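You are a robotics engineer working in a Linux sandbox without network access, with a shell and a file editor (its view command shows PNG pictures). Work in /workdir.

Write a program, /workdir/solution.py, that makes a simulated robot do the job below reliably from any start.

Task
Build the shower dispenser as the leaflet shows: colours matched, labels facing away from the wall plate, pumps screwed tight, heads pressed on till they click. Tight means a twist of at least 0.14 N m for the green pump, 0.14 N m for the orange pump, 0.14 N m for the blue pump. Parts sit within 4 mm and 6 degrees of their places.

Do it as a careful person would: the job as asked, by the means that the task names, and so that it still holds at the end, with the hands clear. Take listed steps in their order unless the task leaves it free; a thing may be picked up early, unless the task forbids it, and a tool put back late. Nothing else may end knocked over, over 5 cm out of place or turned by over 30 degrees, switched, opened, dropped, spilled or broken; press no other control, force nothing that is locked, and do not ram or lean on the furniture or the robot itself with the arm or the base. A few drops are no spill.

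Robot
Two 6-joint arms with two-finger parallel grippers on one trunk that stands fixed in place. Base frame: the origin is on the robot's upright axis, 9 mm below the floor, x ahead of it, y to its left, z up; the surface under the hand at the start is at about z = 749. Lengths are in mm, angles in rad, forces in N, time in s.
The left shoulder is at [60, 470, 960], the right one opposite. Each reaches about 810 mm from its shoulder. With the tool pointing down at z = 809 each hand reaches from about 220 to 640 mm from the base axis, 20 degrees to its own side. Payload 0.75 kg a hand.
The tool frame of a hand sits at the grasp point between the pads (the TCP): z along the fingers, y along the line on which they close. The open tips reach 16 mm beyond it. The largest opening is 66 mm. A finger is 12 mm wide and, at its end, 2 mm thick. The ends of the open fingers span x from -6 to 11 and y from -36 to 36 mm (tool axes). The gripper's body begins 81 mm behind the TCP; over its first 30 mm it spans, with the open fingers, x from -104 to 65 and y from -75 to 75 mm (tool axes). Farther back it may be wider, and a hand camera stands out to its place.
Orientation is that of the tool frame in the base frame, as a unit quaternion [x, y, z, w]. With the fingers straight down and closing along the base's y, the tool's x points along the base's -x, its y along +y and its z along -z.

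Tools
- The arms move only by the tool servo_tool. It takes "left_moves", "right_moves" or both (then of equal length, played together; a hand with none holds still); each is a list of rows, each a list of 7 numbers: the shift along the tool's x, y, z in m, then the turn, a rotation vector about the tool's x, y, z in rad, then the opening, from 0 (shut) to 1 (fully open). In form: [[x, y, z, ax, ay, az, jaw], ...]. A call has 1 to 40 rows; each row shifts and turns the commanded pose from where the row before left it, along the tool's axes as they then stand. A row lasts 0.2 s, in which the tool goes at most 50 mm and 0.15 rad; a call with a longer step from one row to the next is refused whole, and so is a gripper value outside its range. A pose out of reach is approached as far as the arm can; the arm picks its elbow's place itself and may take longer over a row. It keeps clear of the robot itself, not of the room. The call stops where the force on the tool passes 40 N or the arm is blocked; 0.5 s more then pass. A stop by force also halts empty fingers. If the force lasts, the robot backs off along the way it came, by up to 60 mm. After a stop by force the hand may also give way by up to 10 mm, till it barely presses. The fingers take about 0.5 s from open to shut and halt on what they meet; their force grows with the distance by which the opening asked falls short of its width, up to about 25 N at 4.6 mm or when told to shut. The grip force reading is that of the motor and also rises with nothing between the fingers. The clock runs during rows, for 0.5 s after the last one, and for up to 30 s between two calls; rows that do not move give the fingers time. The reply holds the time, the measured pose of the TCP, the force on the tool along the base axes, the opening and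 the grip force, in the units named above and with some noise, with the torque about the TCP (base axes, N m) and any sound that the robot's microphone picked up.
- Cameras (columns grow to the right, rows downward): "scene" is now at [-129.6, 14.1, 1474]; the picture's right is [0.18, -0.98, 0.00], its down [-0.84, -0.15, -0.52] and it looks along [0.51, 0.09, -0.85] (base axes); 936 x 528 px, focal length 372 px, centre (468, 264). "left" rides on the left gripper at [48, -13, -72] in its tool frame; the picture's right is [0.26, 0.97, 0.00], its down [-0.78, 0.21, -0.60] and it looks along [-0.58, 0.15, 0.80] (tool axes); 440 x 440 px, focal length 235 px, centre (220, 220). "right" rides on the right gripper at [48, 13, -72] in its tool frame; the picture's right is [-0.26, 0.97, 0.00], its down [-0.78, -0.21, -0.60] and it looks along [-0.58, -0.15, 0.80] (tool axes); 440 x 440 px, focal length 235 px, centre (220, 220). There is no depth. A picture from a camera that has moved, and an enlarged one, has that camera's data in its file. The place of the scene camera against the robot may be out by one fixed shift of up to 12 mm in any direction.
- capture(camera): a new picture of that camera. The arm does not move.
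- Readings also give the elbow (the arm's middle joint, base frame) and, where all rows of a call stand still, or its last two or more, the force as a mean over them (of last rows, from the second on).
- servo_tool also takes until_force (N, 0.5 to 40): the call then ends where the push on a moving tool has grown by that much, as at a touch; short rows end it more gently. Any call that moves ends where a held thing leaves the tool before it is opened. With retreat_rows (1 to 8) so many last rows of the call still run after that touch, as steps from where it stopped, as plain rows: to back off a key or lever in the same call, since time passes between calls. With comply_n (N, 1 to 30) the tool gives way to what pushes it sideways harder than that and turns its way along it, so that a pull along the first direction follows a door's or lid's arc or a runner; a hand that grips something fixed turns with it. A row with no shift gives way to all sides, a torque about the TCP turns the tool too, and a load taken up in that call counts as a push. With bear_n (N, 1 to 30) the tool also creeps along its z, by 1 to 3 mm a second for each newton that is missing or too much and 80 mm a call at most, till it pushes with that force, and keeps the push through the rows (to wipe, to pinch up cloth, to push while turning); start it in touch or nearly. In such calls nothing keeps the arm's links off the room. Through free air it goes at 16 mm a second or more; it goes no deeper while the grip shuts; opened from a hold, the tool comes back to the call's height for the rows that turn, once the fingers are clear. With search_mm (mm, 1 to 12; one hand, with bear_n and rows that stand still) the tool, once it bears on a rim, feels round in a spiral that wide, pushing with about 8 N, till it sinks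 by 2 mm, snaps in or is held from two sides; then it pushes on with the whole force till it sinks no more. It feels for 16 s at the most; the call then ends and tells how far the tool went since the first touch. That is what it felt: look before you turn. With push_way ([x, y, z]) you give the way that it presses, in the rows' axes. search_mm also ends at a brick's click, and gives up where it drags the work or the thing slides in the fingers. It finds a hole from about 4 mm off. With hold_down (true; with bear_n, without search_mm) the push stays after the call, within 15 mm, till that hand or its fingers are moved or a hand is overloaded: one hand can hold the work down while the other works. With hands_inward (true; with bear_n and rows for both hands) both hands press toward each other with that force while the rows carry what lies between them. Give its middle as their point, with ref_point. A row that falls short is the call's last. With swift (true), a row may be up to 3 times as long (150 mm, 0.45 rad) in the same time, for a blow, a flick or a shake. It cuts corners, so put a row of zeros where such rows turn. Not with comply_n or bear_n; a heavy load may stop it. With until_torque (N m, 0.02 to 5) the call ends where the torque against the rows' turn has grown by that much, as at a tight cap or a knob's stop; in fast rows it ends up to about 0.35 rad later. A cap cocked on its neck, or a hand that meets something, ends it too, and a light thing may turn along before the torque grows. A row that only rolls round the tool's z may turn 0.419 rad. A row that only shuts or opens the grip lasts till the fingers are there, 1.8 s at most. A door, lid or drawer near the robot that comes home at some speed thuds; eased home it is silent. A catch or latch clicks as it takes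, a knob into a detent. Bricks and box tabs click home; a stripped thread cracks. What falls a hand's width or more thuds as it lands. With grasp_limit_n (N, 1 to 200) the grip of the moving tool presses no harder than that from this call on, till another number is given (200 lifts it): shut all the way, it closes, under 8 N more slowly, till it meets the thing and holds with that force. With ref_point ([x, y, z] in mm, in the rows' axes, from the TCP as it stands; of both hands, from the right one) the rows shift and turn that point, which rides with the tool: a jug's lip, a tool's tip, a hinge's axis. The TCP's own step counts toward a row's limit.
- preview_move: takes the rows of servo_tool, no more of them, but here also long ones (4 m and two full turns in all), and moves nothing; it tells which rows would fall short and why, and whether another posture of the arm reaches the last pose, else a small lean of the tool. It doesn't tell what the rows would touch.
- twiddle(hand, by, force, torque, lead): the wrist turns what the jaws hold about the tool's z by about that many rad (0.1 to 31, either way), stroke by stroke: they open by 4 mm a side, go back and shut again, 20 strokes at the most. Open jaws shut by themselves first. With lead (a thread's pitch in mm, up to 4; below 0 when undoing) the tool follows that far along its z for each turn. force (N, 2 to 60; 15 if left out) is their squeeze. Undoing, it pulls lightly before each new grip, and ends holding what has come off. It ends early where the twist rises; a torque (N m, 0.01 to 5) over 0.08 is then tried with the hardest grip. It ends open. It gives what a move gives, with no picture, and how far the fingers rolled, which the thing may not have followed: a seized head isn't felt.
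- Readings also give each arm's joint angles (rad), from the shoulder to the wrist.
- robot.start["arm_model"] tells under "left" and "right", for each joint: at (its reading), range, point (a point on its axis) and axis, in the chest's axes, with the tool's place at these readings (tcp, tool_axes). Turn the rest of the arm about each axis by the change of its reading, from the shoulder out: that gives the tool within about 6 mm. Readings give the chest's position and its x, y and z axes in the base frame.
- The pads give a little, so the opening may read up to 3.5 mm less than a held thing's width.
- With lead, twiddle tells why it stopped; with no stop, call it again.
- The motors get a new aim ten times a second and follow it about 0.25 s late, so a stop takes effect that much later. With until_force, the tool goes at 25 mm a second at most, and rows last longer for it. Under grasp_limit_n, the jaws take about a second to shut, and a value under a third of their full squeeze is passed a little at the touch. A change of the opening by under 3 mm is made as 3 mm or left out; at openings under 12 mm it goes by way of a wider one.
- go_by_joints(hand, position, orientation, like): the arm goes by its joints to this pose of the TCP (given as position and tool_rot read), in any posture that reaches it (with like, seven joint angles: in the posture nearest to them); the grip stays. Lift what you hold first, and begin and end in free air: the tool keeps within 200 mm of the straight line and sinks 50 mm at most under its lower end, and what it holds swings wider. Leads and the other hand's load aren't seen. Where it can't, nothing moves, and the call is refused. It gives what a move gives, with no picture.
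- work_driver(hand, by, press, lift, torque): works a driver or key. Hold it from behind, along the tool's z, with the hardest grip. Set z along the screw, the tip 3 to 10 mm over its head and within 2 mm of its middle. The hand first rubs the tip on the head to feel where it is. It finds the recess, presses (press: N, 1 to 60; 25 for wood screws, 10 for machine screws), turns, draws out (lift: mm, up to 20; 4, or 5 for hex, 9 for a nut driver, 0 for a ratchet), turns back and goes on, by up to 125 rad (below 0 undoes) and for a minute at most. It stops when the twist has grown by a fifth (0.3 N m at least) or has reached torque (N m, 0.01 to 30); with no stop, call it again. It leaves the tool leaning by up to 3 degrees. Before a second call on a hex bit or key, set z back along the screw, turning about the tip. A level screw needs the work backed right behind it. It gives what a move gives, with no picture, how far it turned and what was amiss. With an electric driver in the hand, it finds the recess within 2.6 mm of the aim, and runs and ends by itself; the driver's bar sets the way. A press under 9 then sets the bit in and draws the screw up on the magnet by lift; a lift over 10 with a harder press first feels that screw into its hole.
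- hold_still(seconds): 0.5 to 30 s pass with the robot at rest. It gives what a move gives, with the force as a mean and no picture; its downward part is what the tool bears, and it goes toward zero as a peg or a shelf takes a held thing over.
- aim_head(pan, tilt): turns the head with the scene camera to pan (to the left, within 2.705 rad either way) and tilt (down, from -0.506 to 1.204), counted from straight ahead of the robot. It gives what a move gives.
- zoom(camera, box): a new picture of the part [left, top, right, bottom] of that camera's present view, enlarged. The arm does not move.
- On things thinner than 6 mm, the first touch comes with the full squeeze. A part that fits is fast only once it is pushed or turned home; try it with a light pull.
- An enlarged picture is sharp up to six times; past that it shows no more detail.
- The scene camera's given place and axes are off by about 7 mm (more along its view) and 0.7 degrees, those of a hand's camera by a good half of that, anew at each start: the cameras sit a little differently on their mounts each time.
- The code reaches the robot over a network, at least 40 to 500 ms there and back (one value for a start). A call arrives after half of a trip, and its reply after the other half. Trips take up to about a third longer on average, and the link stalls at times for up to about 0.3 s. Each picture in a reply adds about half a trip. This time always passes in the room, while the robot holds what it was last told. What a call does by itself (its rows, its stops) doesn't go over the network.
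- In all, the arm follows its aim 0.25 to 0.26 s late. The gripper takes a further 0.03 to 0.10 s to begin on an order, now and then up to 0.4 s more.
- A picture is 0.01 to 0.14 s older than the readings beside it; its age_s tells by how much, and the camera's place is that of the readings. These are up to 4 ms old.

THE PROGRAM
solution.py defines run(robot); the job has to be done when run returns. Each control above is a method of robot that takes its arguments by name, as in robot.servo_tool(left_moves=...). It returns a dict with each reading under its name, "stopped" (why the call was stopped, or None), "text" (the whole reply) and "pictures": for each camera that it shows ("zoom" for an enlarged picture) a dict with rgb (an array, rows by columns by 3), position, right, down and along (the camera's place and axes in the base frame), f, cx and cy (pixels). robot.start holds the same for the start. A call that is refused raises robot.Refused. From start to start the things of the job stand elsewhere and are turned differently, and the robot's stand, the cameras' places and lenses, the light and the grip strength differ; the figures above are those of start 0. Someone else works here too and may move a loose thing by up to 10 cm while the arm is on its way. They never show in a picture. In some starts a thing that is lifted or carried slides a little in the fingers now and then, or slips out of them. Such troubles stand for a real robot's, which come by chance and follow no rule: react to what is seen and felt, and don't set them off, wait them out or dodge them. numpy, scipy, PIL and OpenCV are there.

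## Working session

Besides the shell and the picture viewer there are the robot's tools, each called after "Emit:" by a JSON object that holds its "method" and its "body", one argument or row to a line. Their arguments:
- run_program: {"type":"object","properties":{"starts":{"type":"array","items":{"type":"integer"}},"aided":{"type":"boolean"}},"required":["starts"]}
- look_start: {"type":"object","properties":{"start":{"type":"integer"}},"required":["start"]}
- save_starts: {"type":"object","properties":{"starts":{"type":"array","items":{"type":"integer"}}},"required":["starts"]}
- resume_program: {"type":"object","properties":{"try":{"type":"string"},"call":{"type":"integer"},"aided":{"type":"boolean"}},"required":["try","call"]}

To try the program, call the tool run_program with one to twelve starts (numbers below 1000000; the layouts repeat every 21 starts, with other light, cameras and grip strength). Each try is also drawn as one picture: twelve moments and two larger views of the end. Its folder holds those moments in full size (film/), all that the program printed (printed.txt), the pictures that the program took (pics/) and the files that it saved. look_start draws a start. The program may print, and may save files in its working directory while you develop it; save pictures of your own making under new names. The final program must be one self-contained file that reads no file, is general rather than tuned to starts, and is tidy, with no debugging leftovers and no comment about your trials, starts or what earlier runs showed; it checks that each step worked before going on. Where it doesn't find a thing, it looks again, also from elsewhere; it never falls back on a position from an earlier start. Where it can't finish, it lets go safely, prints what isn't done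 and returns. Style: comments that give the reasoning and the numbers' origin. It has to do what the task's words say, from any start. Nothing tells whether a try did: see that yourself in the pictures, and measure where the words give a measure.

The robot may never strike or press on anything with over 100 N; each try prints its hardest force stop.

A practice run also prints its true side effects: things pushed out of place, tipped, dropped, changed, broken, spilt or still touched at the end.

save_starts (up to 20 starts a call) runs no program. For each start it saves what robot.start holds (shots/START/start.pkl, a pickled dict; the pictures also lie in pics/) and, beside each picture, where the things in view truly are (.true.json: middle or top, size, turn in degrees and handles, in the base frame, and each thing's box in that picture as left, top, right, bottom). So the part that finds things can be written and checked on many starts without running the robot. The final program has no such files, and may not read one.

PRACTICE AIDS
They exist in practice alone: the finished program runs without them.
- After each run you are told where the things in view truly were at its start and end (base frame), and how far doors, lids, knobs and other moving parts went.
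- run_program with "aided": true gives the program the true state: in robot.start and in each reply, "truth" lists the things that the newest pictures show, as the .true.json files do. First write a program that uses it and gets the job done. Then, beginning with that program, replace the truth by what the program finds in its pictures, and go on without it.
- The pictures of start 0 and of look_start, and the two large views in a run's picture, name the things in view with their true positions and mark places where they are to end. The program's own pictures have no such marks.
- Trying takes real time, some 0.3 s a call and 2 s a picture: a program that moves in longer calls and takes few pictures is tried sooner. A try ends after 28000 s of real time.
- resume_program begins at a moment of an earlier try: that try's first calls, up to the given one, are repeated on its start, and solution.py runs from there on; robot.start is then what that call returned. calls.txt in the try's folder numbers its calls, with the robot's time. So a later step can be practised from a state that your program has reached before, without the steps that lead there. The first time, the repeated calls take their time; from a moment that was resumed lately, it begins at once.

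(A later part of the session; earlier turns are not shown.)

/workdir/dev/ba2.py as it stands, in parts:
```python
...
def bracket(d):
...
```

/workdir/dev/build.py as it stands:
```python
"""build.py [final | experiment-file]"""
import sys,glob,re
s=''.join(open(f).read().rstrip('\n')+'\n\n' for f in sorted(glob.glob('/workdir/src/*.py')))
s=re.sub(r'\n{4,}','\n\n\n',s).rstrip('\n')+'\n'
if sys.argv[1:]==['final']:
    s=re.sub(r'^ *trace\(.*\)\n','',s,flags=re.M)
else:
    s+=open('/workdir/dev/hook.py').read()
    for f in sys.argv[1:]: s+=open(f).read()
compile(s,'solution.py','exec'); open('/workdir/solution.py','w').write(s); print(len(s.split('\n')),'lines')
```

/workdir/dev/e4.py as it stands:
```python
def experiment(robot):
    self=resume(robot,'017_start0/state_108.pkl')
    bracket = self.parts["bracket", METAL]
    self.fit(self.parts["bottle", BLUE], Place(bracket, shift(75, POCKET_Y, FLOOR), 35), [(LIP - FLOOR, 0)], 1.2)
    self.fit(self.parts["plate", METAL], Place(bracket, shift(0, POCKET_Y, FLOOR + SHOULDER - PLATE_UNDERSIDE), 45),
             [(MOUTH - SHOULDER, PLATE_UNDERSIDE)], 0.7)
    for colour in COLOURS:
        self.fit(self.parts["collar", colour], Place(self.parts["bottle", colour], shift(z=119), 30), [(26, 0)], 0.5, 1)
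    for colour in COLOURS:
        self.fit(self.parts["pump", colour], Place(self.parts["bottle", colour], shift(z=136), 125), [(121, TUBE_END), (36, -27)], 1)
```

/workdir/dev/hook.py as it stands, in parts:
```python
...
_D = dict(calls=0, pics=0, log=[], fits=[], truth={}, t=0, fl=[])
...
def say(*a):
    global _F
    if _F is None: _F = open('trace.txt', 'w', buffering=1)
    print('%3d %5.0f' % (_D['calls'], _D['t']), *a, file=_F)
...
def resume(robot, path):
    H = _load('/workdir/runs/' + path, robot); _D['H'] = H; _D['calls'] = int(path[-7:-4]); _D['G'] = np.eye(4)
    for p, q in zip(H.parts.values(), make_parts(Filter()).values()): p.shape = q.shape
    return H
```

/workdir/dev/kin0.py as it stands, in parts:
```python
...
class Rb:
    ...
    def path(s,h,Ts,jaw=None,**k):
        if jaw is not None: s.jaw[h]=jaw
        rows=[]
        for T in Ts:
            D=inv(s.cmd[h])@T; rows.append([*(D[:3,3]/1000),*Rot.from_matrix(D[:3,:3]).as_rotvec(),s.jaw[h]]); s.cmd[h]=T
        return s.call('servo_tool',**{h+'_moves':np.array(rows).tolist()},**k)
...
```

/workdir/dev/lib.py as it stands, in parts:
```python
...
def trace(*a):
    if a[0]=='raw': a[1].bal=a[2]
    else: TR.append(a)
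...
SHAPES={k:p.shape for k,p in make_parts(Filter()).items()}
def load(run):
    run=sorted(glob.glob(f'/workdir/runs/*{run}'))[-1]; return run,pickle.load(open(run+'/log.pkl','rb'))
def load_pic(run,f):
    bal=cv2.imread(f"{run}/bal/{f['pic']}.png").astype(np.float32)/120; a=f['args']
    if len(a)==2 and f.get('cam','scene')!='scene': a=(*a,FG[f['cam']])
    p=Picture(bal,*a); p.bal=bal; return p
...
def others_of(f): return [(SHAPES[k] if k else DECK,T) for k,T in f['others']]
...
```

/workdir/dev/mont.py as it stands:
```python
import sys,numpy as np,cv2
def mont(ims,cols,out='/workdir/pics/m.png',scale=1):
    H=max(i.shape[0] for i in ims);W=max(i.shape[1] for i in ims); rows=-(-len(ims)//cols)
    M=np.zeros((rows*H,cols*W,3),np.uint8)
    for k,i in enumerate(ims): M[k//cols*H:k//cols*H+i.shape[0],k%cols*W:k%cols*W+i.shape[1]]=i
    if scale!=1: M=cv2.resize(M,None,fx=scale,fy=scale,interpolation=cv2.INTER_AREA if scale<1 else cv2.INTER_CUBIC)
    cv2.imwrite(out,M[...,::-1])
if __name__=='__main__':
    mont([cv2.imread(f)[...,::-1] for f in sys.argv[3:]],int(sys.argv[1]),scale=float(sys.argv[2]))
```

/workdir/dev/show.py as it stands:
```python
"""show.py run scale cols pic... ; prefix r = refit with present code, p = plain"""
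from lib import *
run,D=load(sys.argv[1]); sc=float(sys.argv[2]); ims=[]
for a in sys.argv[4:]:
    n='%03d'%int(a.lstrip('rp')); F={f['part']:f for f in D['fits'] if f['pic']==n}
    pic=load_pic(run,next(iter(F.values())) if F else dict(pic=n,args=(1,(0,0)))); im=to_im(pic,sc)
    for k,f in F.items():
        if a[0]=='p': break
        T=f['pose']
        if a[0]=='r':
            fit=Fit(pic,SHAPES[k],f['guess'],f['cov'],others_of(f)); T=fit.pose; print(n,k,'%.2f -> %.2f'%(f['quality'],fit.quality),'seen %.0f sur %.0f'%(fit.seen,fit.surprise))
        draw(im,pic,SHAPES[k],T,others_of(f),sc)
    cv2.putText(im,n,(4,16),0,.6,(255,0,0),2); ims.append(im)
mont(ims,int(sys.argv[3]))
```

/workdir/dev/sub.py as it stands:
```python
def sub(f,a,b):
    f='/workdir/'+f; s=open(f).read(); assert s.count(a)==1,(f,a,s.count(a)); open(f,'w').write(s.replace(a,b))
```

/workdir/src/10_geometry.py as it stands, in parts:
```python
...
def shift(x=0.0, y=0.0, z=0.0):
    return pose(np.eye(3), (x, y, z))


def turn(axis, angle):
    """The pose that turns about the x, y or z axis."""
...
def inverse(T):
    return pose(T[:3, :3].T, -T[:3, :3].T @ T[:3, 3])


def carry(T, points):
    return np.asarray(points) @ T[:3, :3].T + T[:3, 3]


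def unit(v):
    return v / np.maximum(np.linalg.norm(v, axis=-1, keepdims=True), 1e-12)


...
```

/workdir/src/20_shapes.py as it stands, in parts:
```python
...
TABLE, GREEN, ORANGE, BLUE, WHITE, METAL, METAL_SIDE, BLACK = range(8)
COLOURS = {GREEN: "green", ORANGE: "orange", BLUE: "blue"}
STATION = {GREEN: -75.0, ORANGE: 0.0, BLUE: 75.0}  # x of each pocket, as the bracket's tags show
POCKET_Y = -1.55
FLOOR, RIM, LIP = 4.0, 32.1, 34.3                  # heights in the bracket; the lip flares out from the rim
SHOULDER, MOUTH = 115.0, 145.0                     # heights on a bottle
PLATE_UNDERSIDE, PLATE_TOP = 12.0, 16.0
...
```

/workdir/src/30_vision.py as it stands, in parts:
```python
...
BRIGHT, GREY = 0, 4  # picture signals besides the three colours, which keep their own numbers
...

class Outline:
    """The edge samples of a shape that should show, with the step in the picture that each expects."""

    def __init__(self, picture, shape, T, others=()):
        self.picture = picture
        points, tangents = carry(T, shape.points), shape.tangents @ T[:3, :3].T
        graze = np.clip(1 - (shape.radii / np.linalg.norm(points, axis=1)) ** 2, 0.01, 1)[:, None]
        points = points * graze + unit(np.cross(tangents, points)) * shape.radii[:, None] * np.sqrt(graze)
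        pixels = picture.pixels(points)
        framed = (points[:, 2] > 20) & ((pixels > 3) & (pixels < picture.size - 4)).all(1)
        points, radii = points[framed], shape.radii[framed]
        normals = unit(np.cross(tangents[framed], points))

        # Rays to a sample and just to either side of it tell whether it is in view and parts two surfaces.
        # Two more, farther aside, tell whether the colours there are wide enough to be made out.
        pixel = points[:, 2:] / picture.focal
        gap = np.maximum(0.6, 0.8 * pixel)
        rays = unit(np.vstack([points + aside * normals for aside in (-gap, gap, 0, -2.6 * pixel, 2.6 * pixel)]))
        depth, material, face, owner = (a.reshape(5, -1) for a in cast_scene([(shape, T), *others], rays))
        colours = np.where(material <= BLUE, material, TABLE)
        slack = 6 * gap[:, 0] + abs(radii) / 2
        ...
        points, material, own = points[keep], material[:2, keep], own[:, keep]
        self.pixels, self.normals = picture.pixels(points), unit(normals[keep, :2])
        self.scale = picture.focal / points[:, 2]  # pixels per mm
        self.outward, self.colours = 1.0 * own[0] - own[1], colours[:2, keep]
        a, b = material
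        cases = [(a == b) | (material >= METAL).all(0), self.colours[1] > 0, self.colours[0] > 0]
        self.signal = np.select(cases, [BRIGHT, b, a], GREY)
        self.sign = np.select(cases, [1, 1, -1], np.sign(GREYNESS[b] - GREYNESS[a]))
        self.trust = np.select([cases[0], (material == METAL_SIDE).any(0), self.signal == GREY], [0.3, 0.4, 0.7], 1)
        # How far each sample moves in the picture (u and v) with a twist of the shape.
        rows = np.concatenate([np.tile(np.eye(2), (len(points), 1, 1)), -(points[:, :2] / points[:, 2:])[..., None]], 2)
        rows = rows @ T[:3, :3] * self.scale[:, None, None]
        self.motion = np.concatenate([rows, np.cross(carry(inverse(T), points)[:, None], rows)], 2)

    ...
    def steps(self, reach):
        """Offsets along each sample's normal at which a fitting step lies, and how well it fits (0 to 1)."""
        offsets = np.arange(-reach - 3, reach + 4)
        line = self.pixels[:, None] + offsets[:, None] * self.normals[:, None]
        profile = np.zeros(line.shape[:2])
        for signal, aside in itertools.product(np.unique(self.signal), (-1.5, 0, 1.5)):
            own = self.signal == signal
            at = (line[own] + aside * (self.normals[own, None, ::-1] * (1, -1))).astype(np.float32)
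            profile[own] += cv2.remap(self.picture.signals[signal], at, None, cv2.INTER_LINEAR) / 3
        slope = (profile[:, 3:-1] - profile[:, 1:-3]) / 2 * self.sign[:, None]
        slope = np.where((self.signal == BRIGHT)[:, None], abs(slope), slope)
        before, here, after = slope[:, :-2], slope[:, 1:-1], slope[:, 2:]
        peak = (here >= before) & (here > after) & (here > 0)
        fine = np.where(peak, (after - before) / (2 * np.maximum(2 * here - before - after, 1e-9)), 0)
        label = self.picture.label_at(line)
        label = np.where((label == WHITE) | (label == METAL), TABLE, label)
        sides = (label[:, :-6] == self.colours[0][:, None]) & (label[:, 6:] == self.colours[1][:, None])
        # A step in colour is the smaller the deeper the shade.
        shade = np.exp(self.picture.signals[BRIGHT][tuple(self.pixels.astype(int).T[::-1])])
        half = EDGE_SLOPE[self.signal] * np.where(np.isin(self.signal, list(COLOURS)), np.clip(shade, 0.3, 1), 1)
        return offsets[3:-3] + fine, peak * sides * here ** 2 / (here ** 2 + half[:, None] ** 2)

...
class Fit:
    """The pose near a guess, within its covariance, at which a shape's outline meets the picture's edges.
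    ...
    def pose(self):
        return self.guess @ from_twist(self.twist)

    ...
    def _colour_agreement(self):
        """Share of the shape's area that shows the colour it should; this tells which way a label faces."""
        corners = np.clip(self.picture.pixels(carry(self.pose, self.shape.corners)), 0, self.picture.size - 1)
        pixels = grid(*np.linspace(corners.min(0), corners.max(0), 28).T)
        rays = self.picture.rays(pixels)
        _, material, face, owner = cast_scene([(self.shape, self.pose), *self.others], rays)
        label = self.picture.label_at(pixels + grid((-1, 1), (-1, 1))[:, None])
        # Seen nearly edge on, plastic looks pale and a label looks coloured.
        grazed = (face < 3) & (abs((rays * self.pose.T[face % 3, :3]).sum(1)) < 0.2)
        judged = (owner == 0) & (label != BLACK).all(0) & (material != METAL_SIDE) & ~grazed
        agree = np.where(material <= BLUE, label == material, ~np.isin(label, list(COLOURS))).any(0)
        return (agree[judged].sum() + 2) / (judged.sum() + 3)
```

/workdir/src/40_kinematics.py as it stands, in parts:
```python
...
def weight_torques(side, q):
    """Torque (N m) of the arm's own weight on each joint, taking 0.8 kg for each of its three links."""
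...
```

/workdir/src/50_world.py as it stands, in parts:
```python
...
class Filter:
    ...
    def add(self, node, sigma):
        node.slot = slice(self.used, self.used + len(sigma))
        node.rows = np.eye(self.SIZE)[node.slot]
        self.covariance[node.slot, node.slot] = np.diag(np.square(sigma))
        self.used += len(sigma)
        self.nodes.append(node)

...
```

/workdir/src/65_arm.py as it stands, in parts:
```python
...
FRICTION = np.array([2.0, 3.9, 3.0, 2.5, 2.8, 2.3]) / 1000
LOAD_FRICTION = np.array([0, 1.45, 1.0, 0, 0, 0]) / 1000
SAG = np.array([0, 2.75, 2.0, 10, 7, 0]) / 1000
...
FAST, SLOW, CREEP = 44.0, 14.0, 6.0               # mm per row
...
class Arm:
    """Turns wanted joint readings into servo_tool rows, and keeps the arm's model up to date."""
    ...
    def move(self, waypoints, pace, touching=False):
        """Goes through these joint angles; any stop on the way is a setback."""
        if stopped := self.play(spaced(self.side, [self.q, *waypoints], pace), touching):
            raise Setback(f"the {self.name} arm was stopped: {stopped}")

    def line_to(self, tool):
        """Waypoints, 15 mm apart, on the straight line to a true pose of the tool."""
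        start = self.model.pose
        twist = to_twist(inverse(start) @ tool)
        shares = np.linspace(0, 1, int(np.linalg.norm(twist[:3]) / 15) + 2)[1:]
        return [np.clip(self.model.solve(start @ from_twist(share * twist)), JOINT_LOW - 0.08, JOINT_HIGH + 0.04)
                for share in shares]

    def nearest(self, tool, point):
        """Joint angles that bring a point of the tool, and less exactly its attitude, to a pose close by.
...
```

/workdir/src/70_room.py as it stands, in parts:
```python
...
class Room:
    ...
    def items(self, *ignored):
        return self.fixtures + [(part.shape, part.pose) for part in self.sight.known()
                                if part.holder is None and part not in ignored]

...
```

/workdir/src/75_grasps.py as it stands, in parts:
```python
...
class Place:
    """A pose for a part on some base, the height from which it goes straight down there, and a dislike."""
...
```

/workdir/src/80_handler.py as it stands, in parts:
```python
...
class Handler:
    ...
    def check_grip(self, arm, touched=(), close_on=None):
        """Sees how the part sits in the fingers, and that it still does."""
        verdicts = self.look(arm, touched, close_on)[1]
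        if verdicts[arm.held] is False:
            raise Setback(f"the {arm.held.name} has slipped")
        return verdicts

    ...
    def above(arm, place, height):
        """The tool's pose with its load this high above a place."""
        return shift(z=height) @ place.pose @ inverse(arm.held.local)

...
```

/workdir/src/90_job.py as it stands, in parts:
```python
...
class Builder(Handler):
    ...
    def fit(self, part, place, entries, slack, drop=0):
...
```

```bash
cd /workdir; tail -32 runs/018_start0/trace.txt | head -16 | cut -c1-220; cd dev; python3 show.py 018_start0 1.5 2 134 r134
```

```text
125   254   look l pl:0.65 gco:0.80 oco:0.86 bco:0.74 bbo:0.72
125   254  plan blue bottle left w 46 at [508.3 383.9 844.7] tilt 0 q [ 0.2  0.5  1.6  0.   1.  -1.4] cost 0.1
126   257     mv l   [508. 379. 922.] miss [-1.1 -1.4 -0.8] [ 1 -2  6  5 -4 -5] F [-1  0  4] op 66.0
127   257   look l br:0.62 pl:0.61 gco:0.71 bco:0.72 bbo:0.59
127   257  plan blue bottle left w 46 at [508.2 383.6 844.7] tilt 0 q [ 0.2  0.5  1.6  0.   1.  -1.4] cost 0.0
128   260     mv l   [511. 381. 893.] miss [2.5 0.7 1.2] [  0   5 -13  -7   7   4] F [1 0 4] op 59.0
129   261     mv l   [509. 380. 884.] miss [ 0.2 -0.2  0.1] [ 1  0 -1 -1  0 -1] F [ 2 -1  6] op 59.0
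129   261         settle [ 0.4 -0.4  0.3]
130   263     mv l   [508. 379. 858.] miss [-0.7 -1.2  1.7] [ 1 -6  4  6 -2  3] F [ 2 -1  5] op 59.0
131   264     mv l T [510. 381. 847.] miss [ 1.   0.5 -1.3] [ 1  4 -2 -5 -4 -2] F [ 2 -1  5] op 59.0
132   266  gripped blue bottle 45.0 of 46 force 25.5
133   267     mv l   [508. 382. 880.] miss [-1.   1.2 -3.1] [ 0  6  0 -5  2  3] F [ 2  0 -9] op 45.0
134   267   look l bbo:0.28 bbo:0.28 pl:0.67 LOST ['bbo'] in hand [ 0.4  0.9  1.4 -0.1  0.2  0.3]
134   267 Traceback (most recent call last):
  File "solution.py", line 1895, in run
    try: (globals().get('experiment') or _run)(robot)
134 ('bottle', 3) 0.28 -> 0.30 seen 246 sur 0
134 ('plate', 5) 0.67 -> 0.67 seen 97 sur 1
134 ('collar', 3) 0.05 -> 0.05 seen 7 sur 0
```

View /workdir/pics/m.png

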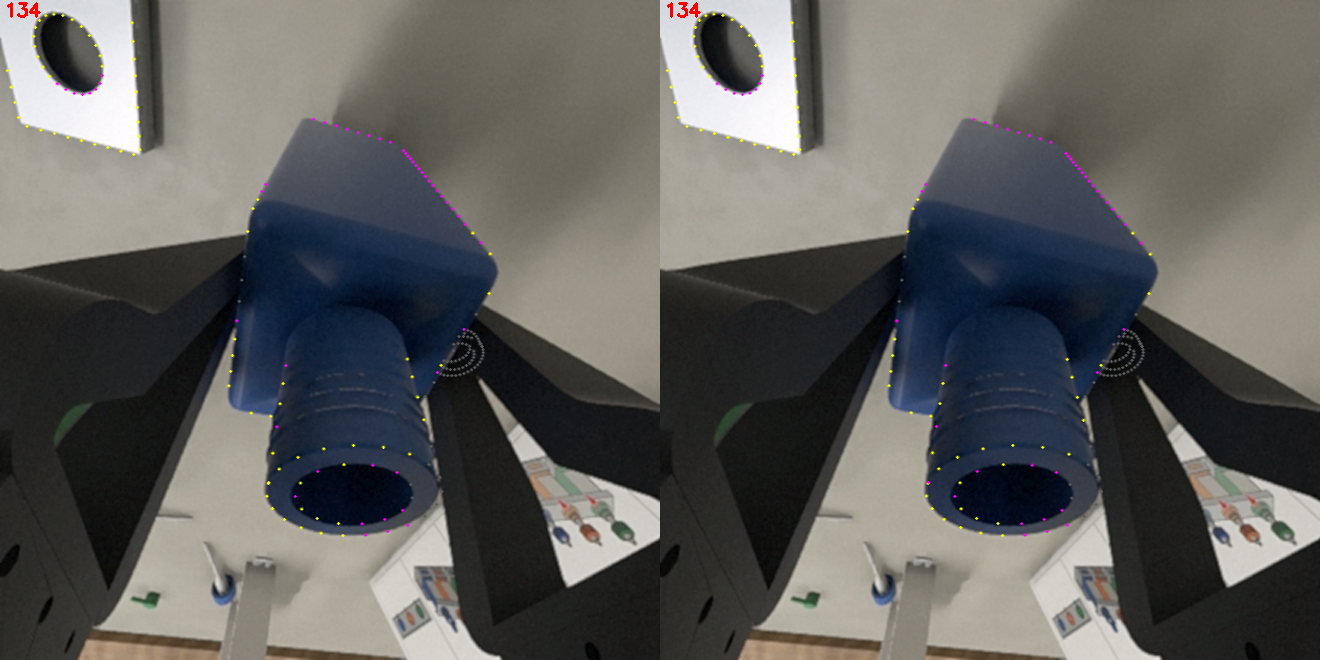

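```bash
cd /workdir/dev && python3 - <<'E'
from sub import sub
f='src/30_vision.py'
sub(f,'''        points, radii = points[framed], shape.radii[framed]
        normals = unit(np.cross(tangents[framed], points))
''','''        points, tangents, radii = points[framed], tangents[framed], shape.radii[framed]
        normals = unit(np.cross(tangents, points))
''')
sub(f,'''        self.trust = np.select([cases[0], (material == METAL_SIDE).any(0), self.signal == GREY], [0.3, 0.4, 0.7], 1)
''','''        self.any_colour = own & grazed(T, unit(points), face[:2, keep])
        doubtful = [cases[0] | self.any_colour.any(0), (material == METAL_SIDE).any(0), self.signal == GREY]
        length = np.linalg.norm(np.cross(tangents[keep], unit(points)), axis=1)  # less than 1 if foreshortened
        self.trust = np.select(doubtful, [0.3, 0.4, 0.7], 1) * np.minimum(1.3 * length, 1)
''')
sub(f,'''        sides = (label[:, :-6] == self.colours[0][:, None]) & (label[:, 6:] == self.colours[1][:, None])
''','''        sides = (([label[:, :-6], label[:, 6:]] == self.colours[..., None]) | self.any_colour[..., None]).all(0)
''')
sub(f,'''        # Seen nearly edge on, plastic looks pale and a label looks coloured.
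        grazed = (face < 3) & (abs((rays * self.pose.T[face % 3, :3]).sum(1)) < 0.2)
        judged = (owner == 0) & (label != BLACK).all(0) & (material != METAL_SIDE) & ~grazed
''','''        judged = (owner == 0) & (label != BLACK).all(0) & (material != METAL_SIDE) & ~grazed(self.pose, rays, face)
''')
sub(f,'''class Outline:
''','''def grazed(T, rays, face):
    """Which rays meet a box's flat face nearly edge on, where it mirrors its surroundings and loses its colour."""
    return (face < 3) & (abs((rays * T.T[face % 3, :3]).sum(-1)) < 0.2)


class Outline:
''')
E
cat > t11.py <<'E'
"""refit all logged fits of runs; quality statistics old/new"""
from lib import *
from multiprocessing import Pool
def job(a):
    run,f=a; fit=Fit(load_pic(run,f),SHAPES[f['part']],f['guess'],f['cov'],others_of(f)); return run[-10:],f['pic'],f['part'],f['held'],f['quality'],fit.quality,f['seen'],fit.seen
jobs=[]
for r in sys.argv[1:]:
    run,D=load(r); s=set()
    for f in D['fits']:
        if f['seen']>40 and (f['pic'],f['part']) not in s and f['kind']=='follow': s.add((f['pic'],f['part'])); jobs.append((run,f))
R=Pool(4).map(job,jobs); np.set_printoptions(precision=2)
for k in sorted({(r[2][0],r[3]) for r in R}):
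    v=np.array([r[4:] for r in R if (r[2][0],r[3])==k and r[7]>40]); print(k,len(v),np.percentile(v[:,0],[0,5,20,50]),np.percentile(v[:,1],[0,5,20,50]))
for r in R:
    if r[5]<.42 and r[7]>40: print(r[0],r[1],r[2],'%.2f %.2f seen %.0f'%(r[4],r[5],r[7]))
E
nproc; python3 t11.py 018_start0 017_start0 013_start6 013_start0
```

```text
2
('bottle', False) 57 [0.29 0.46 0.6  0.75] [0.43 0.54 0.71 0.77]
('bottle', True) 18 [0.28 0.52 0.61 0.7 ] [0.48 0.54 0.6  0.67]
('bracket', False) 33 [0.2  0.43 0.57 0.68] [0.2  0.43 0.56 0.7 ]
('bracket', True) 4 [0.7  0.7  0.7  0.72] [0.61 0.61 0.62 0.62]
('collar', False) 87 [0.3  0.65 0.76 0.8 ] [0.31 0.64 0.76 0.8 ]
('head', False) 22 [0.24 0.46 0.69 0.78] [0.25 0.45 0.7  0.78]
('plate', False) 28 [0.34 0.43 0.56 0.62] [0.34 0.41 0.56 0.62]
('plate', True) 2 [0.55 0.56 0.61 0.7 ] [0.55 0.57 0.61 0.7 ]
('pump', False) 28 [0.47 0.52 0.63 0.76] [0.49 0.54 0.63 0.76]
('rack', False) 7 [0.28 0.38 0.63 0.79] [0.55 0.57 0.63 0.79]
017_start0 064 ('collar', 3) 0.30 0.31 seen 135
013_start6 014 ('head', 1) 0.24 0.25 seen 163
013_start6 022 ('bracket', 5) 0.20 0.20 seen 421
013_start0 025 ('plate', 5) 0.34 0.34 seen 91
013_start0 093 ('plate', 5) 0.39 0.39 seen 175
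013_start0 135 ('bracket', 5) 0.53 0.41 seen 48
```

```bash
cd /workdir && python3 dev/build.py dev/e4.py
```

```text
1919 lines
```

Emit:
{"method": "resume_program", "body": {
  "try": "017_start0",
  "call": 108,
  "aided": true
}}

```text
start 0: the program ran to its end; ended at 332 s after 59 calls; force stops 0; side effects: none; picture: runs/019_start0/film.png
truly, at the start (base frame, mm): dispenser bracket middle [467.0, 45.0, 784.0], turned -80.0 degrees; shampoo bottle middle [637.0, 193.0, 822.0], turned 9.0 degrees; green collar middle [504.0, 285.0, 754.0], turned -119.0 degrees; conditioner bottle middle [523.0, 372.0, 822.0], turned 148.0 degrees; orange collar middle [550.0, 521.0, 754.0], turned 156.0 degrees; body wash bottle middle [620.0, 100.0, 822.0], turned -71.0 degrees; blue collar middle [622.0, 287.0, 754.0], turned -38.0 degrees; neck plate middle [323.0, 163.0, 757.0], turned -93.0 degrees; green pump middle [266.0, -256.0, 761.0], turned -169.0 degrees; green pump head middle [370.0, -319.0, 758.0], turned -121.0 degrees; orange pump middle [364.0, -23.0, 761.0], turned -8.0 degrees; orange pump head middle [326.0, -242.0, 758.0], turned 128.0 degrees; blue pump middle [478.0, -169.0, 761.0], turned 177.0 degrees; blue pump head middle [306.0, -92.0, 758.0], turned 150.0 degrees
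truly, at the end (base frame, mm): dispenser bracket middle [370.0, 149.0, 784.0], turned -109.0 degrees; shampoo bottle middle [393.0, 220.0, 826.0], turned -109.0 degrees; green collar middle [504.0, 285.0, 754.0], turned -119.0 degrees; conditioner bottle middle [368.0, 149.0, 826.0], turned -109.0 degrees; orange collar middle [550.0, 521.0, 754.0], turned 156.0 degrees; body wash bottle middle [344.0, 79.0, 826.0], turned -109.0 degrees; neck plate middle [368.0, 148.0, 880.0], turned 71.0 degrees; green pump middle [266.0, -256.0, 761.0], turned -169.0 degrees; green pump head middle [370.0, -319.0, 758.0], turned -121.0 degrees; orange pump middle [364.0, -26.0, 761.0], turned -75.0 degrees; orange pump head middle [326.0, -242.0, 758.0], turned 128.0 degrees; blue pump middle [478.0, -169.0, 761.0], turned 177.0 degrees; blue pump head middle [306.0, -92.0, 758.0], turned 150.0 degrees
r], shift(z=119), 30), [(26, 0)], 0.5, 1)
    ~~~~~~~~^^^^^^^^^^^^^^^^^^^^^^^^^^^^^^^^^^^^^^^^^^^^^^^^^^^^^^^^^^^^^^^^^^^^^^^^^^^^^^^^^^^^^^^^^^^^^^^^^^^^^^^^
  File "solution.py", line 1788, in fit
    arm, place = self.bring(part, [place])
                 ~~~~~~~~~~^^^^^^^^^^^^^^^
  File "solution.py", line 1701, in bring
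    arm = self.pick(part, goals, travel)
  File "solution.py", line 1659, in pick
    number, choice, _ = planner.cheapest(costs.min(1))
                        ~~~~~~~~~~~~~~~~^^^^^^^^^^^^^^
  File "solution.py", line 1492, in cheapest
    raise Setback(f"no grasp takes the {self.part.name} to its place")
<run_path>.Setback: no grasp takes the green collar to its place
```

```bash
cd /workdir && cat > dev/g.sh <<'E'
#!/bin/bash
# g.sh run [pattern]
r=$(ls -d /workdir/runs/*$1* | tail -1); grep -E "${2:-FEED|DOWN|RESULT|LOST|STAGE|gripped|bring|Setback|Error|  <}" $r/trace.txt | cut -c1-${W:-200}
E
chmod +x dev/g.sh; dev/g.sh 019
```

```text
117   237  gripped blue bottle 45.3 of 46 force 25.4
119   239  bring blue bottle relay [510.  385.  744.3] 90
136   272  gripped blue bottle 45.0 of 46 force 24.9
138   273  bring blue bottle GOAL [343.7  79.3 749.4] -109
139   284 STAGE blue bottle above cpu 5
143   290   FEED blue bottle [-0.1 -0.3 -7.7]
144   292   DOWN [-0.1 -0.4  0.7]
147   296   RESULT blue bottle [-0.4 -0.3 -0.1  0.2  0.3  0.1]
147   296 STAGE blue bottle cpu 6
155   311  gripped plate 53.4 of 54 force 25.5
157   312  bring plate GOAL [369.  150.2 852. ] -109
158   317 STAGE plate above cpu 7
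163   324   FEED plate [ 2.4 -0.2 -5.2]
164   326   DOWN [ 3.2 -3.2 12.8]
167   331   RESULT plate [-0.8  0.1 17.9  2.5  7.7  0.1]
167   331 STAGE plate cpu 7
    arm, place = self.bring(part, [place])
  File "solution.py", line 1701, in bring
    raise Setback(f"no grasp takes the {self.part.name} to its place")
<run_path>.Setback: no grasp takes the green collar to its place
```

```bash
cd /workdir && sed -n '/STAGE blue bottle cpu/,/STAGE plate cpu/p' runs/019_start0/trace.txt | cut -c1-220; cd dev; python3 show.py 019_start0 1.2 3 157 159 167
```

```text
147   296 STAGE blue bottle cpu 6
147   296  plan plate left w 54 at [384.1 485.9 763. ] tilt 0 q [-0.1  0.4  2.2  0.   0.5  1.5] cost 0.5
148   300     mv l   [387. 483. 841.] miss [ 1.9 -0.8 -0.1] [ -3   5  -7  15   3 -21] F [2 0 4] op 66.0
149   300   look l pl:0.61
149   300  plan plate left w 54 at [383.7 485.4 762.8] tilt 0 q [-0.1  0.4  2.2  0.1  0.5  1.5] cost 0.2
150   303     mv l   [384. 482. 798.] miss [-1.2 -1.1  0.7] [ 5 -5  5 -6  0 12] F [2 0 6] op 66.0
151   305     mv l   [383. 482. 789.] miss [-1.2 -1.  -0.7] [ 5  2  0 -6  5 12] F [0 0 5] op 66.0
151   305         settle [-1.4 -0.9 -0.9]
152   306     mv l   [386. 483. 789.] miss [ 1.2 -0.4  0.3] [ 2 -1  0  0 -6  3] F [ 0 -1  5] op 66.0
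152   306         settle [ 0.7 -0.4 -1. ]
153   308     mv l   [387. 484. 775.] miss [1.8 0.7 1.6] [-3 -4 -2  4 -2 -5] F [4 0 5] op 66.0
154   309     mv l T [383. 484. 765.] miss [-1.6  0.6 -0.8] [-3  2  2  3  2 -6] F [-1  1  9] op 65.7
155   311  gripped plate 53.4 of 54 force 25.5
156   312     mv l   [383. 484. 800.] miss [-1.5  0.5 -0.5] [ -3   3  -2   2  10 -10] F [ -1   0 -10] op 53.4
157   312   look l pl:0.53 in hand [-0.2 -0.2 -0.  -0.4 -0.8  0.4]
157   312  bring plate GOAL [369.  150.2 852. ] -109
158   317     mv l   [366. 147. 941.] miss [-0.6 -0.6 -2.2] [ 4  7 -3 -5  3  4] F [-10  11  -2] op 53.4
158   317 STAGE plate above cpu 7
159   317   look l pl:0.60 in hand [-0.6 -0.4  0.7 -0.6  0.1  0.4]
160   319     mv l   [369. 147. 912.] miss [ 1.9 -0.5 -2. ] [ 0  5 -1 -6 -8  2] F [ 1 -1  4] op 53.4
161   321     mv l   [366. 149. 908.] miss [-1.   0.6 -1. ] [1 0 4 0 0 1] F [ 3 -3  3] op 53.4
161   321         settle [-1.4  0.9  1.9]
162   322     mv l   [366. 147. 907.] miss [-0.7 -0.5  1.4] [ 0 -4  1  5  1 -1] F [ 1 -1  4] op 53.4
162   322         settle [-0.5 -0.2  1.5]
163   324     mv l T [370. 148. 898.] miss [ 2.8 -0.4  2.9] [ -3   2 -13  -2   9  -1] F [ 0 -1  6] op 53.5
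163   324   FEED plate [ 2.4 -0.2 -5.2]
164   326     mv l T [370. 145. 885.] miss [ 2.7 -2.9 12.5] [  0 -20 -13   1  11  -9] F [-1  0 20] op 54.1
164   326   DOWN [ 3.2 -3.2 12.8]
166   331     mv l   [370. 146. 961.] miss [0.1 0.7 0.8] [ 1 -5  4 -4 -4  2] F [ 1 -1 -8] op 66.0
167   331   look l gbo:0.30 gbo:0.31 obo:0.49 gco:0.82 pl:0.73!18
167   331   RESULT plate [-0.8  0.1 17.9  2.5  7.7  0.1]
167   331 STAGE plate cpu 7
```

View /workdir/pics/m.png

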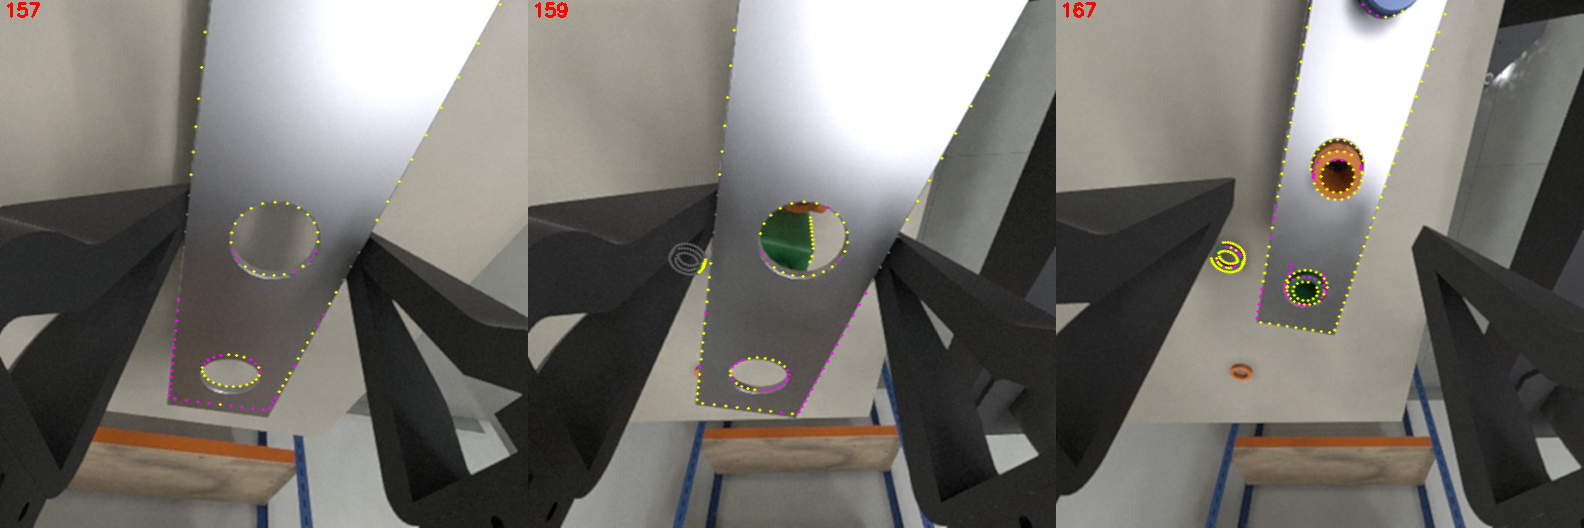

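```bash
cd /workdir && cat > dev/e5.py <<'E'
def _play(self, path, touching=False, pushes=0.0, **options):
    if CEN[0]:
        self.edge = np.where(abs(path[-1]-self.q) > 5e-4, 1.0, 0.0)
    else: self.edge=np.ones(6)
    return _p0(self,path,touching,pushes,**options)
def _aim(self, q, push=0.0):
    torques = weight_torques(self.side, q)
    return q + getattr(self,'edge',1)*self.way * (FRICTION + LOAD_FRICTION * abs(torques)) - SAG * torques
CEN=[0]; _p0=Arm.play; Arm.play=_play; Arm._aim_for=_aim
def experiment(robot):
    self=resume(robot,'019_start0/state_158.pkl'); arm=self.arms[0]; T0=arm.model.pose; pt=np.array([0,0,10.]); rng=np.random.default_rng(1)
    for i in range(36):
        mode=i%3; CEN[0]=mode>0
        T=shift(*rng.normal(size=2)*3,0)@T0
        arm.move(arm.line_to(shift(z=12)@T),SLOW)
        arm.move([arm.nearest(shift(z=4)@T,pt)],CREEP)
        for n in range(6):
            arm.move([arm.nearest(T,pt)],CREEP); miss=carry(arm.model.pose,pt)-carry(T,pt)
            if np.linalg.norm(miss*(1,1,.2))<.5: break
        if mode<2: arm.move([arm.nearest(shift(z=-5)@T,pt)],CREEP,touching=True)
        else: arm.move([arm.q+np.array([0,5/440,0,0,0,0])],CREEP,touching=True)
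        m2=carry(arm.model.pose,pt)-carry(T,pt)
        say('RES',mode,n,*miss.round(2),*m2.round(2))
E
python3 dev/build.py dev/e5.py
```

```text
1932 lines
```

Emit:
{"method": "resume_program", "body": {
  "try": "019_start0",
  "call": 158
}}

```text
start 0: the program ran to its end; ended at 635 s after 223 calls; force stops 0; side effects: disp yoke is still touched; picture: runs/020_start0/film.png
truly, at the start (base frame, mm): dispenser bracket middle [467.0, 45.0, 784.0], turned -80.0 degrees; shampoo bottle middle [637.0, 193.0, 822.0], turned 9.0 degrees; green collar middle [504.0, 285.0, 754.0], turned -119.0 degrees; conditioner bottle middle [523.0, 372.0, 822.0], turned 148.0 degrees; orange collar middle [550.0, 521.0, 754.0], turned 156.0 degrees; body wash bottle middle [620.0, 100.0, 822.0], turned -71.0 degrees; blue collar middle [622.0, 287.0, 754.0], turned -38.0 degrees; neck plate middle [323.0, 163.0, 757.0], turned -93.0 degrees; green pump middle [266.0, -256.0, 761.0], turned -169.0 degrees; green pump head middle [370.0, -319.0, 758.0], turned -121.0 degrees; orange pump middle [364.0, -23.0, 761.0], turned -8.0 degrees; orange pump head middle [326.0, -242.0, 758.0], turned 128.0 degrees; blue pump middle [478.0, -169.0, 761.0], turned 177.0 degrees; blue pump head middle [306.0, -92.0, 758.0], turned 150.0 degrees
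truly, at the end (base frame, mm): dispenser bracket middle [370.0, 149.0, 784.0], turned -109.0 degrees; shampoo bottle middle [392.0, 220.0, 826.0], turned -110.0 degrees; green collar middle [504.0, 285.0, 754.0], turned -119.0 degrees; conditioner bottle middle [368.0, 149.0, 826.0], turned -109.0 degrees; orange collar middle [550.0, 521.0, 754.0], turned 156.0 degrees; body wash bottle middle [343.0, 78.0, 826.0], turned -110.0 degrees; neck plate middle [371.0, 148.0, 928.0], turned 70.0 degrees; green pump middle [266.0, -256.0, 761.0], turned -169.0 degrees; green pump head middle [370.0, -319.0, 758.0], turned -121.0 degrees; orange pump middle [364.0, -26.0, 761.0], turned -75.0 degrees; orange pump head middle [326.0, -242.0, 758.0], turned 128.0 degrees; blue pump middle [478.0, -169.0, 761.0], turned 177.0 degrees; blue pump head middle [306.0, -92.0, 758.0], turned 150.0 degrees; dispenser leaflet middle [803.0, 48.0, 882.0], turned -92.0 degrees
```

```bash
cd /workdir && dev/g.sh 020 RES | cut -c15- | sort -s -k1,1
```

```text
0 2 0.37 0.08 -0.31 0.52 -1.24 -5.26
0 5 -0.75 0.4 0.14 -0.88 0.11 -6.61
0 5 0.14 -0.16 0.34 0.03 -1.19 -2.18
0 3 -0.17 0.1 -1.38 -0.89 -1.54 -2.71
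0 1 -0.13 -0.35 -1.47 -0.63 0.19 -7.14
0 5 0.47 1.45 -0.13 0.76 -1.06 -3.04
0 2 -0.18 0.02 0.32 -1.37 -0.73 -6.14
0 1 -0.11 0.15 -1.18 0.32 -0.31 -1.72
0 0 -0.06 0.01 -0.44 0.82 0.14 -4.64
0 3 0.06 0.29 -1.47 -0.12 -0.09 -3.45
0 0 0.24 -0.12 -0.66 -0.64 1.03 -5.6
0 1 -0.18 -0.06 -0.9 0.4 0.53 -4.39
1 2 0.1 0.28 0.09 -0.42 -0.82 -4.57
1 0 -0.0 0.03 1.69 0.02 0.02 -3.29
1 3 -0.39 -0.05 -0.11 1.53 -0.79 -2.45
1 4 0.26 -0.03 -0.18 0.54 -0.15 -4.51
1 3 0.32 0.1 -0.78 0.21 0.17 -4.21
1 2 -0.31 0.14 -0.59 -0.48 0.22 -3.2
1 5 0.19 -0.38 -0.38 0.03 -0.19 -3.13
1 2 0.13 -0.42 0.11 -0.15 1.02 -3.12
1 1 0.12 -0.35 1.0 -0.26 1.56 -5.12
1 0 0.02 -0.02 -0.01 0.44 -0.63 -3.38
1 0 0.19 -0.24 0.8 0.53 -0.65 -3.78
1 2 -0.43 0.02 0.12 0.0 -0.5 -5.55
2 5 -0.48 0.31 0.2 -0.68 0.38 -4.23
2 5 -0.81 0.64 -0.15 -0.85 -0.07 -2.63
2 0 0.01 0.47 0.81 0.62 -0.25 -6.43
2 1 -0.4 0.23 -0.74 -0.44 0.27 -2.04
2 5 0.41 -0.9 -0.97 -0.54 -0.19 -5.39
2 1 -0.08 -0.22 -0.05 0.38 -0.28 -4.02
2 1 -0.36 0.03 -0.04 -0.22 -0.31 -2.09
2 2 -0.06 -0.3 0.21 -0.37 -1.24 -2.56
2 0 0.19 -0.18 0.26 1.32 0.99 -3.06
2 5 -0.43 -0.01 0.82 1.06 -0.98 -3.12
2 2 0.08 -0.36 -0.43 0.04 -0.46 -4.95
2 0 -0.15 -0.44 0.71 -0.86 0.21 -4.59
```

```bash
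cd /workdir && cat > dev/e6.py <<'E'
def offs(self):
    P=inverse(self.parts['plate',METAL].pose)
    o=np.array([carry(P@self.parts['bottle',c].pose,(0,0,MOUTH))-(x,0,PLATE_UNDERSIDE) for c,x in STATION.items()]); return ' '.join(map(str,o))
def experiment(robot):
    self=resume(robot,'019_start0/state_158.pkl'); arm=self.arms[0]; part=arm.held; bracket=self.parts["bracket", METAL]
    bottles=[self.parts['bottle',c] for c in COLOURS]; _D['G']=inverse(part.local)
    place=Place(bracket, shift(0, POCKET_Y, FLOOR + SHOULDER - PLATE_UNDERSIDE), 45); entry=30; level=12
    for i in range(10):
        arm.move(arm.line_to(self.above(arm, place, entry + 9)), SLOW)
        self.check_grip(arm,bottles if i else ()); say('OFF',offs(self))
        tops=np.array([carry(b.pose,(0,0,MOUTH)) for b in bottles]); d=tops[2]-tops[0]
        place=Place(bracket,inverse(bracket.pose)@shift(*tops.mean(0))@shift(z=-42)@turn('z',np.arctan2(d[1],d[0])),45)
        pt=carry(part.local,(0,0,level)); T=self.above(arm,place,entry+3)
        for n in range(6):
            arm.move([arm.nearest(T,pt)],CREEP); miss=carry(arm.model.pose,pt)-carry(T,pt)
            if np.linalg.norm(miss*(1,1,.2))<.7: break
        arm.move([arm.nearest(self.above(arm, place, entry - 8),pt)],CREEP,touching=True)
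        say('PRE',n,offs(self))
        self.check_grip(arm,bottles); say('RES',offs(self))
        trace('stage',self,'fed')
E
python3 dev/build.py dev/e6.py
```

```text
1929 lines
```

Emit:
{"method": "resume_program", "body": {
  "try": "019_start0",
  "call": 158
}}

```text
start 0: the program ran to its end; ended at 398 s after 62 calls; force stops 0; side effects: disp yoke is still touched; picture: runs/021_start0/film.png
truly, at the start (base frame, mm): dispenser bracket middle [467.0, 45.0, 784.0], turned -80.0 degrees; shampoo bottle middle [637.0, 193.0, 822.0], turned 9.0 degrees; green collar middle [504.0, 285.0, 754.0], turned -119.0 degrees; conditioner bottle middle [523.0, 372.0, 822.0], turned 148.0 degrees; orange collar middle [550.0, 521.0, 754.0], turned 156.0 degrees; body wash bottle middle [620.0, 100.0, 822.0], turned -71.0 degrees; blue collar middle [622.0, 287.0, 754.0], turned -38.0 degrees; neck plate middle [323.0, 163.0, 757.0], turned -93.0 degrees; green pump middle [266.0, -256.0, 761.0], turned -169.0 degrees; green pump head middle [370.0, -319.0, 758.0], turned -121.0 degrees; orange pump middle [364.0, -23.0, 761.0], turned -8.0 degrees; orange pump head middle [326.0, -242.0, 758.0], turned 128.0 degrees; blue pump middle [478.0, -169.0, 761.0], turned 177.0 degrees; blue pump head middle [306.0, -92.0, 758.0], turned 150.0 degrees
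truly, at the end (base frame, mm): dispenser bracket middle [370.0, 149.0, 784.0], turned -109.0 degrees; shampoo bottle middle [392.0, 220.0, 826.0], turned -109.0 degrees; conditioner bottle middle [369.0, 149.0, 826.0], turned -109.0 degrees; orange collar middle [550.0, 521.0, 754.0], turned 156.0 degrees; body wash bottle middle [343.0, 78.0, 826.0], turned -109.0 degrees; neck plate middle [368.0, 149.0, 887.0], turned 71.0 degrees; green pump middle [266.0, -256.0, 761.0], turned -169.0 degrees; green pump head middle [370.0, -319.0, 758.0], turned -121.0 degrees; orange pump middle [364.0, -26.0, 761.0], turned -75.0 degrees; orange pump head middle [326.0, -242.0, 758.0], turned 128.0 degrees; blue pump middle [478.0, -169.0, 761.0], turned 177.0 degrees; blue pump head middle [306.0, -92.0, 758.0], turned 150.0 degrees; dispenser leaflet middle [803.0, 48.0, 882.0], turned -92.0 degrees
```

```bash
cd /workdir && dev/g.sh 021 'RES|PRE|OFF|look|Error|Setb' 
```

```text
160   319   look l obo:0.67 pl:0.54 gco:0.81 in hand [-0.6  0.1 -0.7 -1.1  0.3 -0.7]
160   319 OFF [-1.6 -5.2 -8.1] [-1.5 -3.  -8.5] [-0.2 -1.9 -7.8]
163   324 PRE 1 [-1.  -1.9  6.7] [-0.9 -1.3  5.8] [ 0.5 -1.9  6. ]
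164   324   look l pl:0.65 gbo:0.77 obo:0.71 in hand [-0.6 -0.2 -0.9  1.1  1.2  0.3]
164   324 RES [-0.8 -0.5  5.8] [ 0.2 -1.3  6.4] [ 0.4 -3.1  7.6]
166   326   look l pl:0.54 gco:0.83 obo:0.56 in hand [-0.5  0.1 -1.  -1.1  0.5 -0.8]
166   326 OFF [-0.6 -6.1 -6.1] [-0.3 -3.7 -7.3] [ 0.6 -3.4 -7.8]
170   333 PRE 2 [-1.4 -1.3  4.3] [-1.   0.   3.6] [-0.1 -0.8  3.5]
171   333   look l pl:0.51 gbo:0.78 obo:0.57 in hand [-0.2  0.  -0.6 -1.7 -2.2 -0.7]
171   333 RES [-1.2 -1.3  7.7] [-0.6 -0.7  3.8] [-0.1 -0.8 -0.2]
173   335   look l pl:0.58 obo:0.44 in hand [ 0.  -0.  -0.9 -1.7 -2.9 -0.8]
173   335 OFF [ 0.9 -1.4 -7.8] [ 2.5 -0.2 -8.7] [ 2.2 -1.8 -9.8]
176   341 PRE 1 [-0.7  1.   8.4] [0.9 2.6 9.2] [0.6 1.3 9.9]
177   341   look l pl:0.62 gbo:0.77 obo:0.74 in hand [-0.3 -0.1 -0.4 -2.5 -2.7 -0.6]
177   341 RES [-0.8  1.3  7.6] [0.6 2.1 8.7] [0.3 1.2 9.5]
179   343   look l pl:0.57 obo:0.61 in hand [-0.2 -0.1 -0.5 -2.4 -2.9 -0.6]
179   343 OFF [ 1.8  2.4 -5.3] [ 3.   3.3 -5.3] [ 3.   2.7 -5.6]
185   352 PRE 4 [-1.8 -1.   3.5] [-0.7 -0.2  2.3] [-0.7 -0.9  0.8]
186   352   look l pl:0.34 pl:0.60 gbo:0.75 obo:0.66 in hand [  2.2  -0.3  -0.5   1.6 -10.1   0.1]
186   352 RES [ 1.2  1.1 12.6] [2.1 1.5 2.1] [ 0.3 -1.4 -8.9]
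188   355   look l pl:0.49 gbo:0.29 gbo:0.31 obo:0.68 in hand [  2.1  -0.2  -0.7   0.1 -11.4  -0.1]
188   355 OFF [-1.4  1.4 -5.5] [-0.2  2.4 -7.2] [-0.7  1.9 -9.4]
191   361 PRE 1 [-1.5  0.4  7.6] [-0.3  1.1  8.7] [-0.8  0.4  9.2]
192   361   look l pl:0.58 gbo:0.66 obo:0.78 in hand [  1.9  -0.1  -0.4   2.1 -10.6   0. ]
192   361 RES [-1.8  0.6  6.3] [-0.7  0.6  8.4] [-1.1 -0.3  9.9]
194   363   look l pl:0.53 gbo:0.24 obo:0.70 in hand [  2.4  -0.3  -0.9   0.5 -11.3  -0. ]
194   363 OFF [-1.5 -0.4 -5.4] [-0.3  0.5 -6.2] [-0.6 -0.3 -7.3]
197   369 PRE 1 [-2.2 -2.   4.6] [-1.  -1.2  5.2] [-1.3 -2.   5.5]
198   369   look l pl:0.65 obo:0.59 in hand [  2.3  -0.2  -0.6   1.9 -10.7   0. ]
198   369 RES [-2.2 -1.8  3.5] [-1.  -1.4  5. ] [-1.4 -2.3  6. ]
200   371   look l pl:0.56 obo:0.72 in hand [  2.5  -0.3  -1.    0.6 -11.2  -0.1]
200   371 OFF [-0.6 -0.7 -8.8] [ 0.3  0.2 -9.3] [  0.3  -0.5 -10.2]
202   375 PRE 0 [-0.9 -0.4  7.9] [-0.   0.4  8.2] [ 0.  -0.4  8.2]
203   375   look l pl:0.48 gbo:0.73 obo:0.65 in hand [  1.9   0.1  -0.4  -0.6 -11.   -0.6]
203   375 RES [-1.4 -1.7  6.9] [0.  0.  7.6] [-0.5  0.2  7.9]
205   377   look l pl:0.51 obo:0.62 in hand [  2.1  -0.4  -0.6  -0.3 -11.3   0. ]
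205   377 OFF [-0.4  1.  -6.2] [ 0.5  1.4 -6.1] [ 0.6  0.4 -6.3]
209   384 PRE 2 [-1.2 -1.6  2.5] [-0.3 -1.2  2.7] [-0.2 -2.2  2.6]
210   384   look l pl:0.58!14 gbo:0.61 obo:0.39 obo:0.41 in hand [  4.7  -0.4  -0.1   0.7 -18.5  -0.2]
210   384 RES [ 1.1 -1.4 11.3] [ 1.7 -1.1  2.1] [ 1.3 -2.1 -7.5]
212   386   look l pl:0.60 in hand [  4.7  -0.3  -0.3   0.5 -19.2  -0.3]
212   386 OFF [ 0.2  1.5 -8.6] [ 1.4  1.8 -8.8] [ 1.6  0.9 -9.4]
214   390 PRE 0 [-1.4 -1.7  3.5] [-0.2 -1.3  4.7] [-0.  -2.2  5.3]
215   390   look l pl:0.67 obo:0.55 in hand [  3.7  -0.2  -0.1   0.  -16.2  -0.3]
215   390 RES [-2.2 -1.8 -0.6] [-1.  -0.9  4.5] [-1.2 -2.1  8.9]
217   393   look l pl:0.58 obo:0.65 in hand [  3.7  -0.2  -0.3   0.4 -16.   -0.2]
217   393 OFF [-2.1 -0.2 -8.2] [-1.5  1.  -7. ] [-0.8  0.3 -6.3]
219   397 PRE 0 [-0.6 -0.9  8.3] [-0.   0.4  7.2] [ 0.7 -0.2  5.7]
220   397   look l pl:0.57 gbo:0.75 obo:0.66 in hand [  3.7  -0.4  -0.1   1.8 -15.2  -0.1]
220   397 RES [-1.2 -0.4  7.1] [0.7 0.6 7.1] [ 0.7 -0.5  6.5]
```

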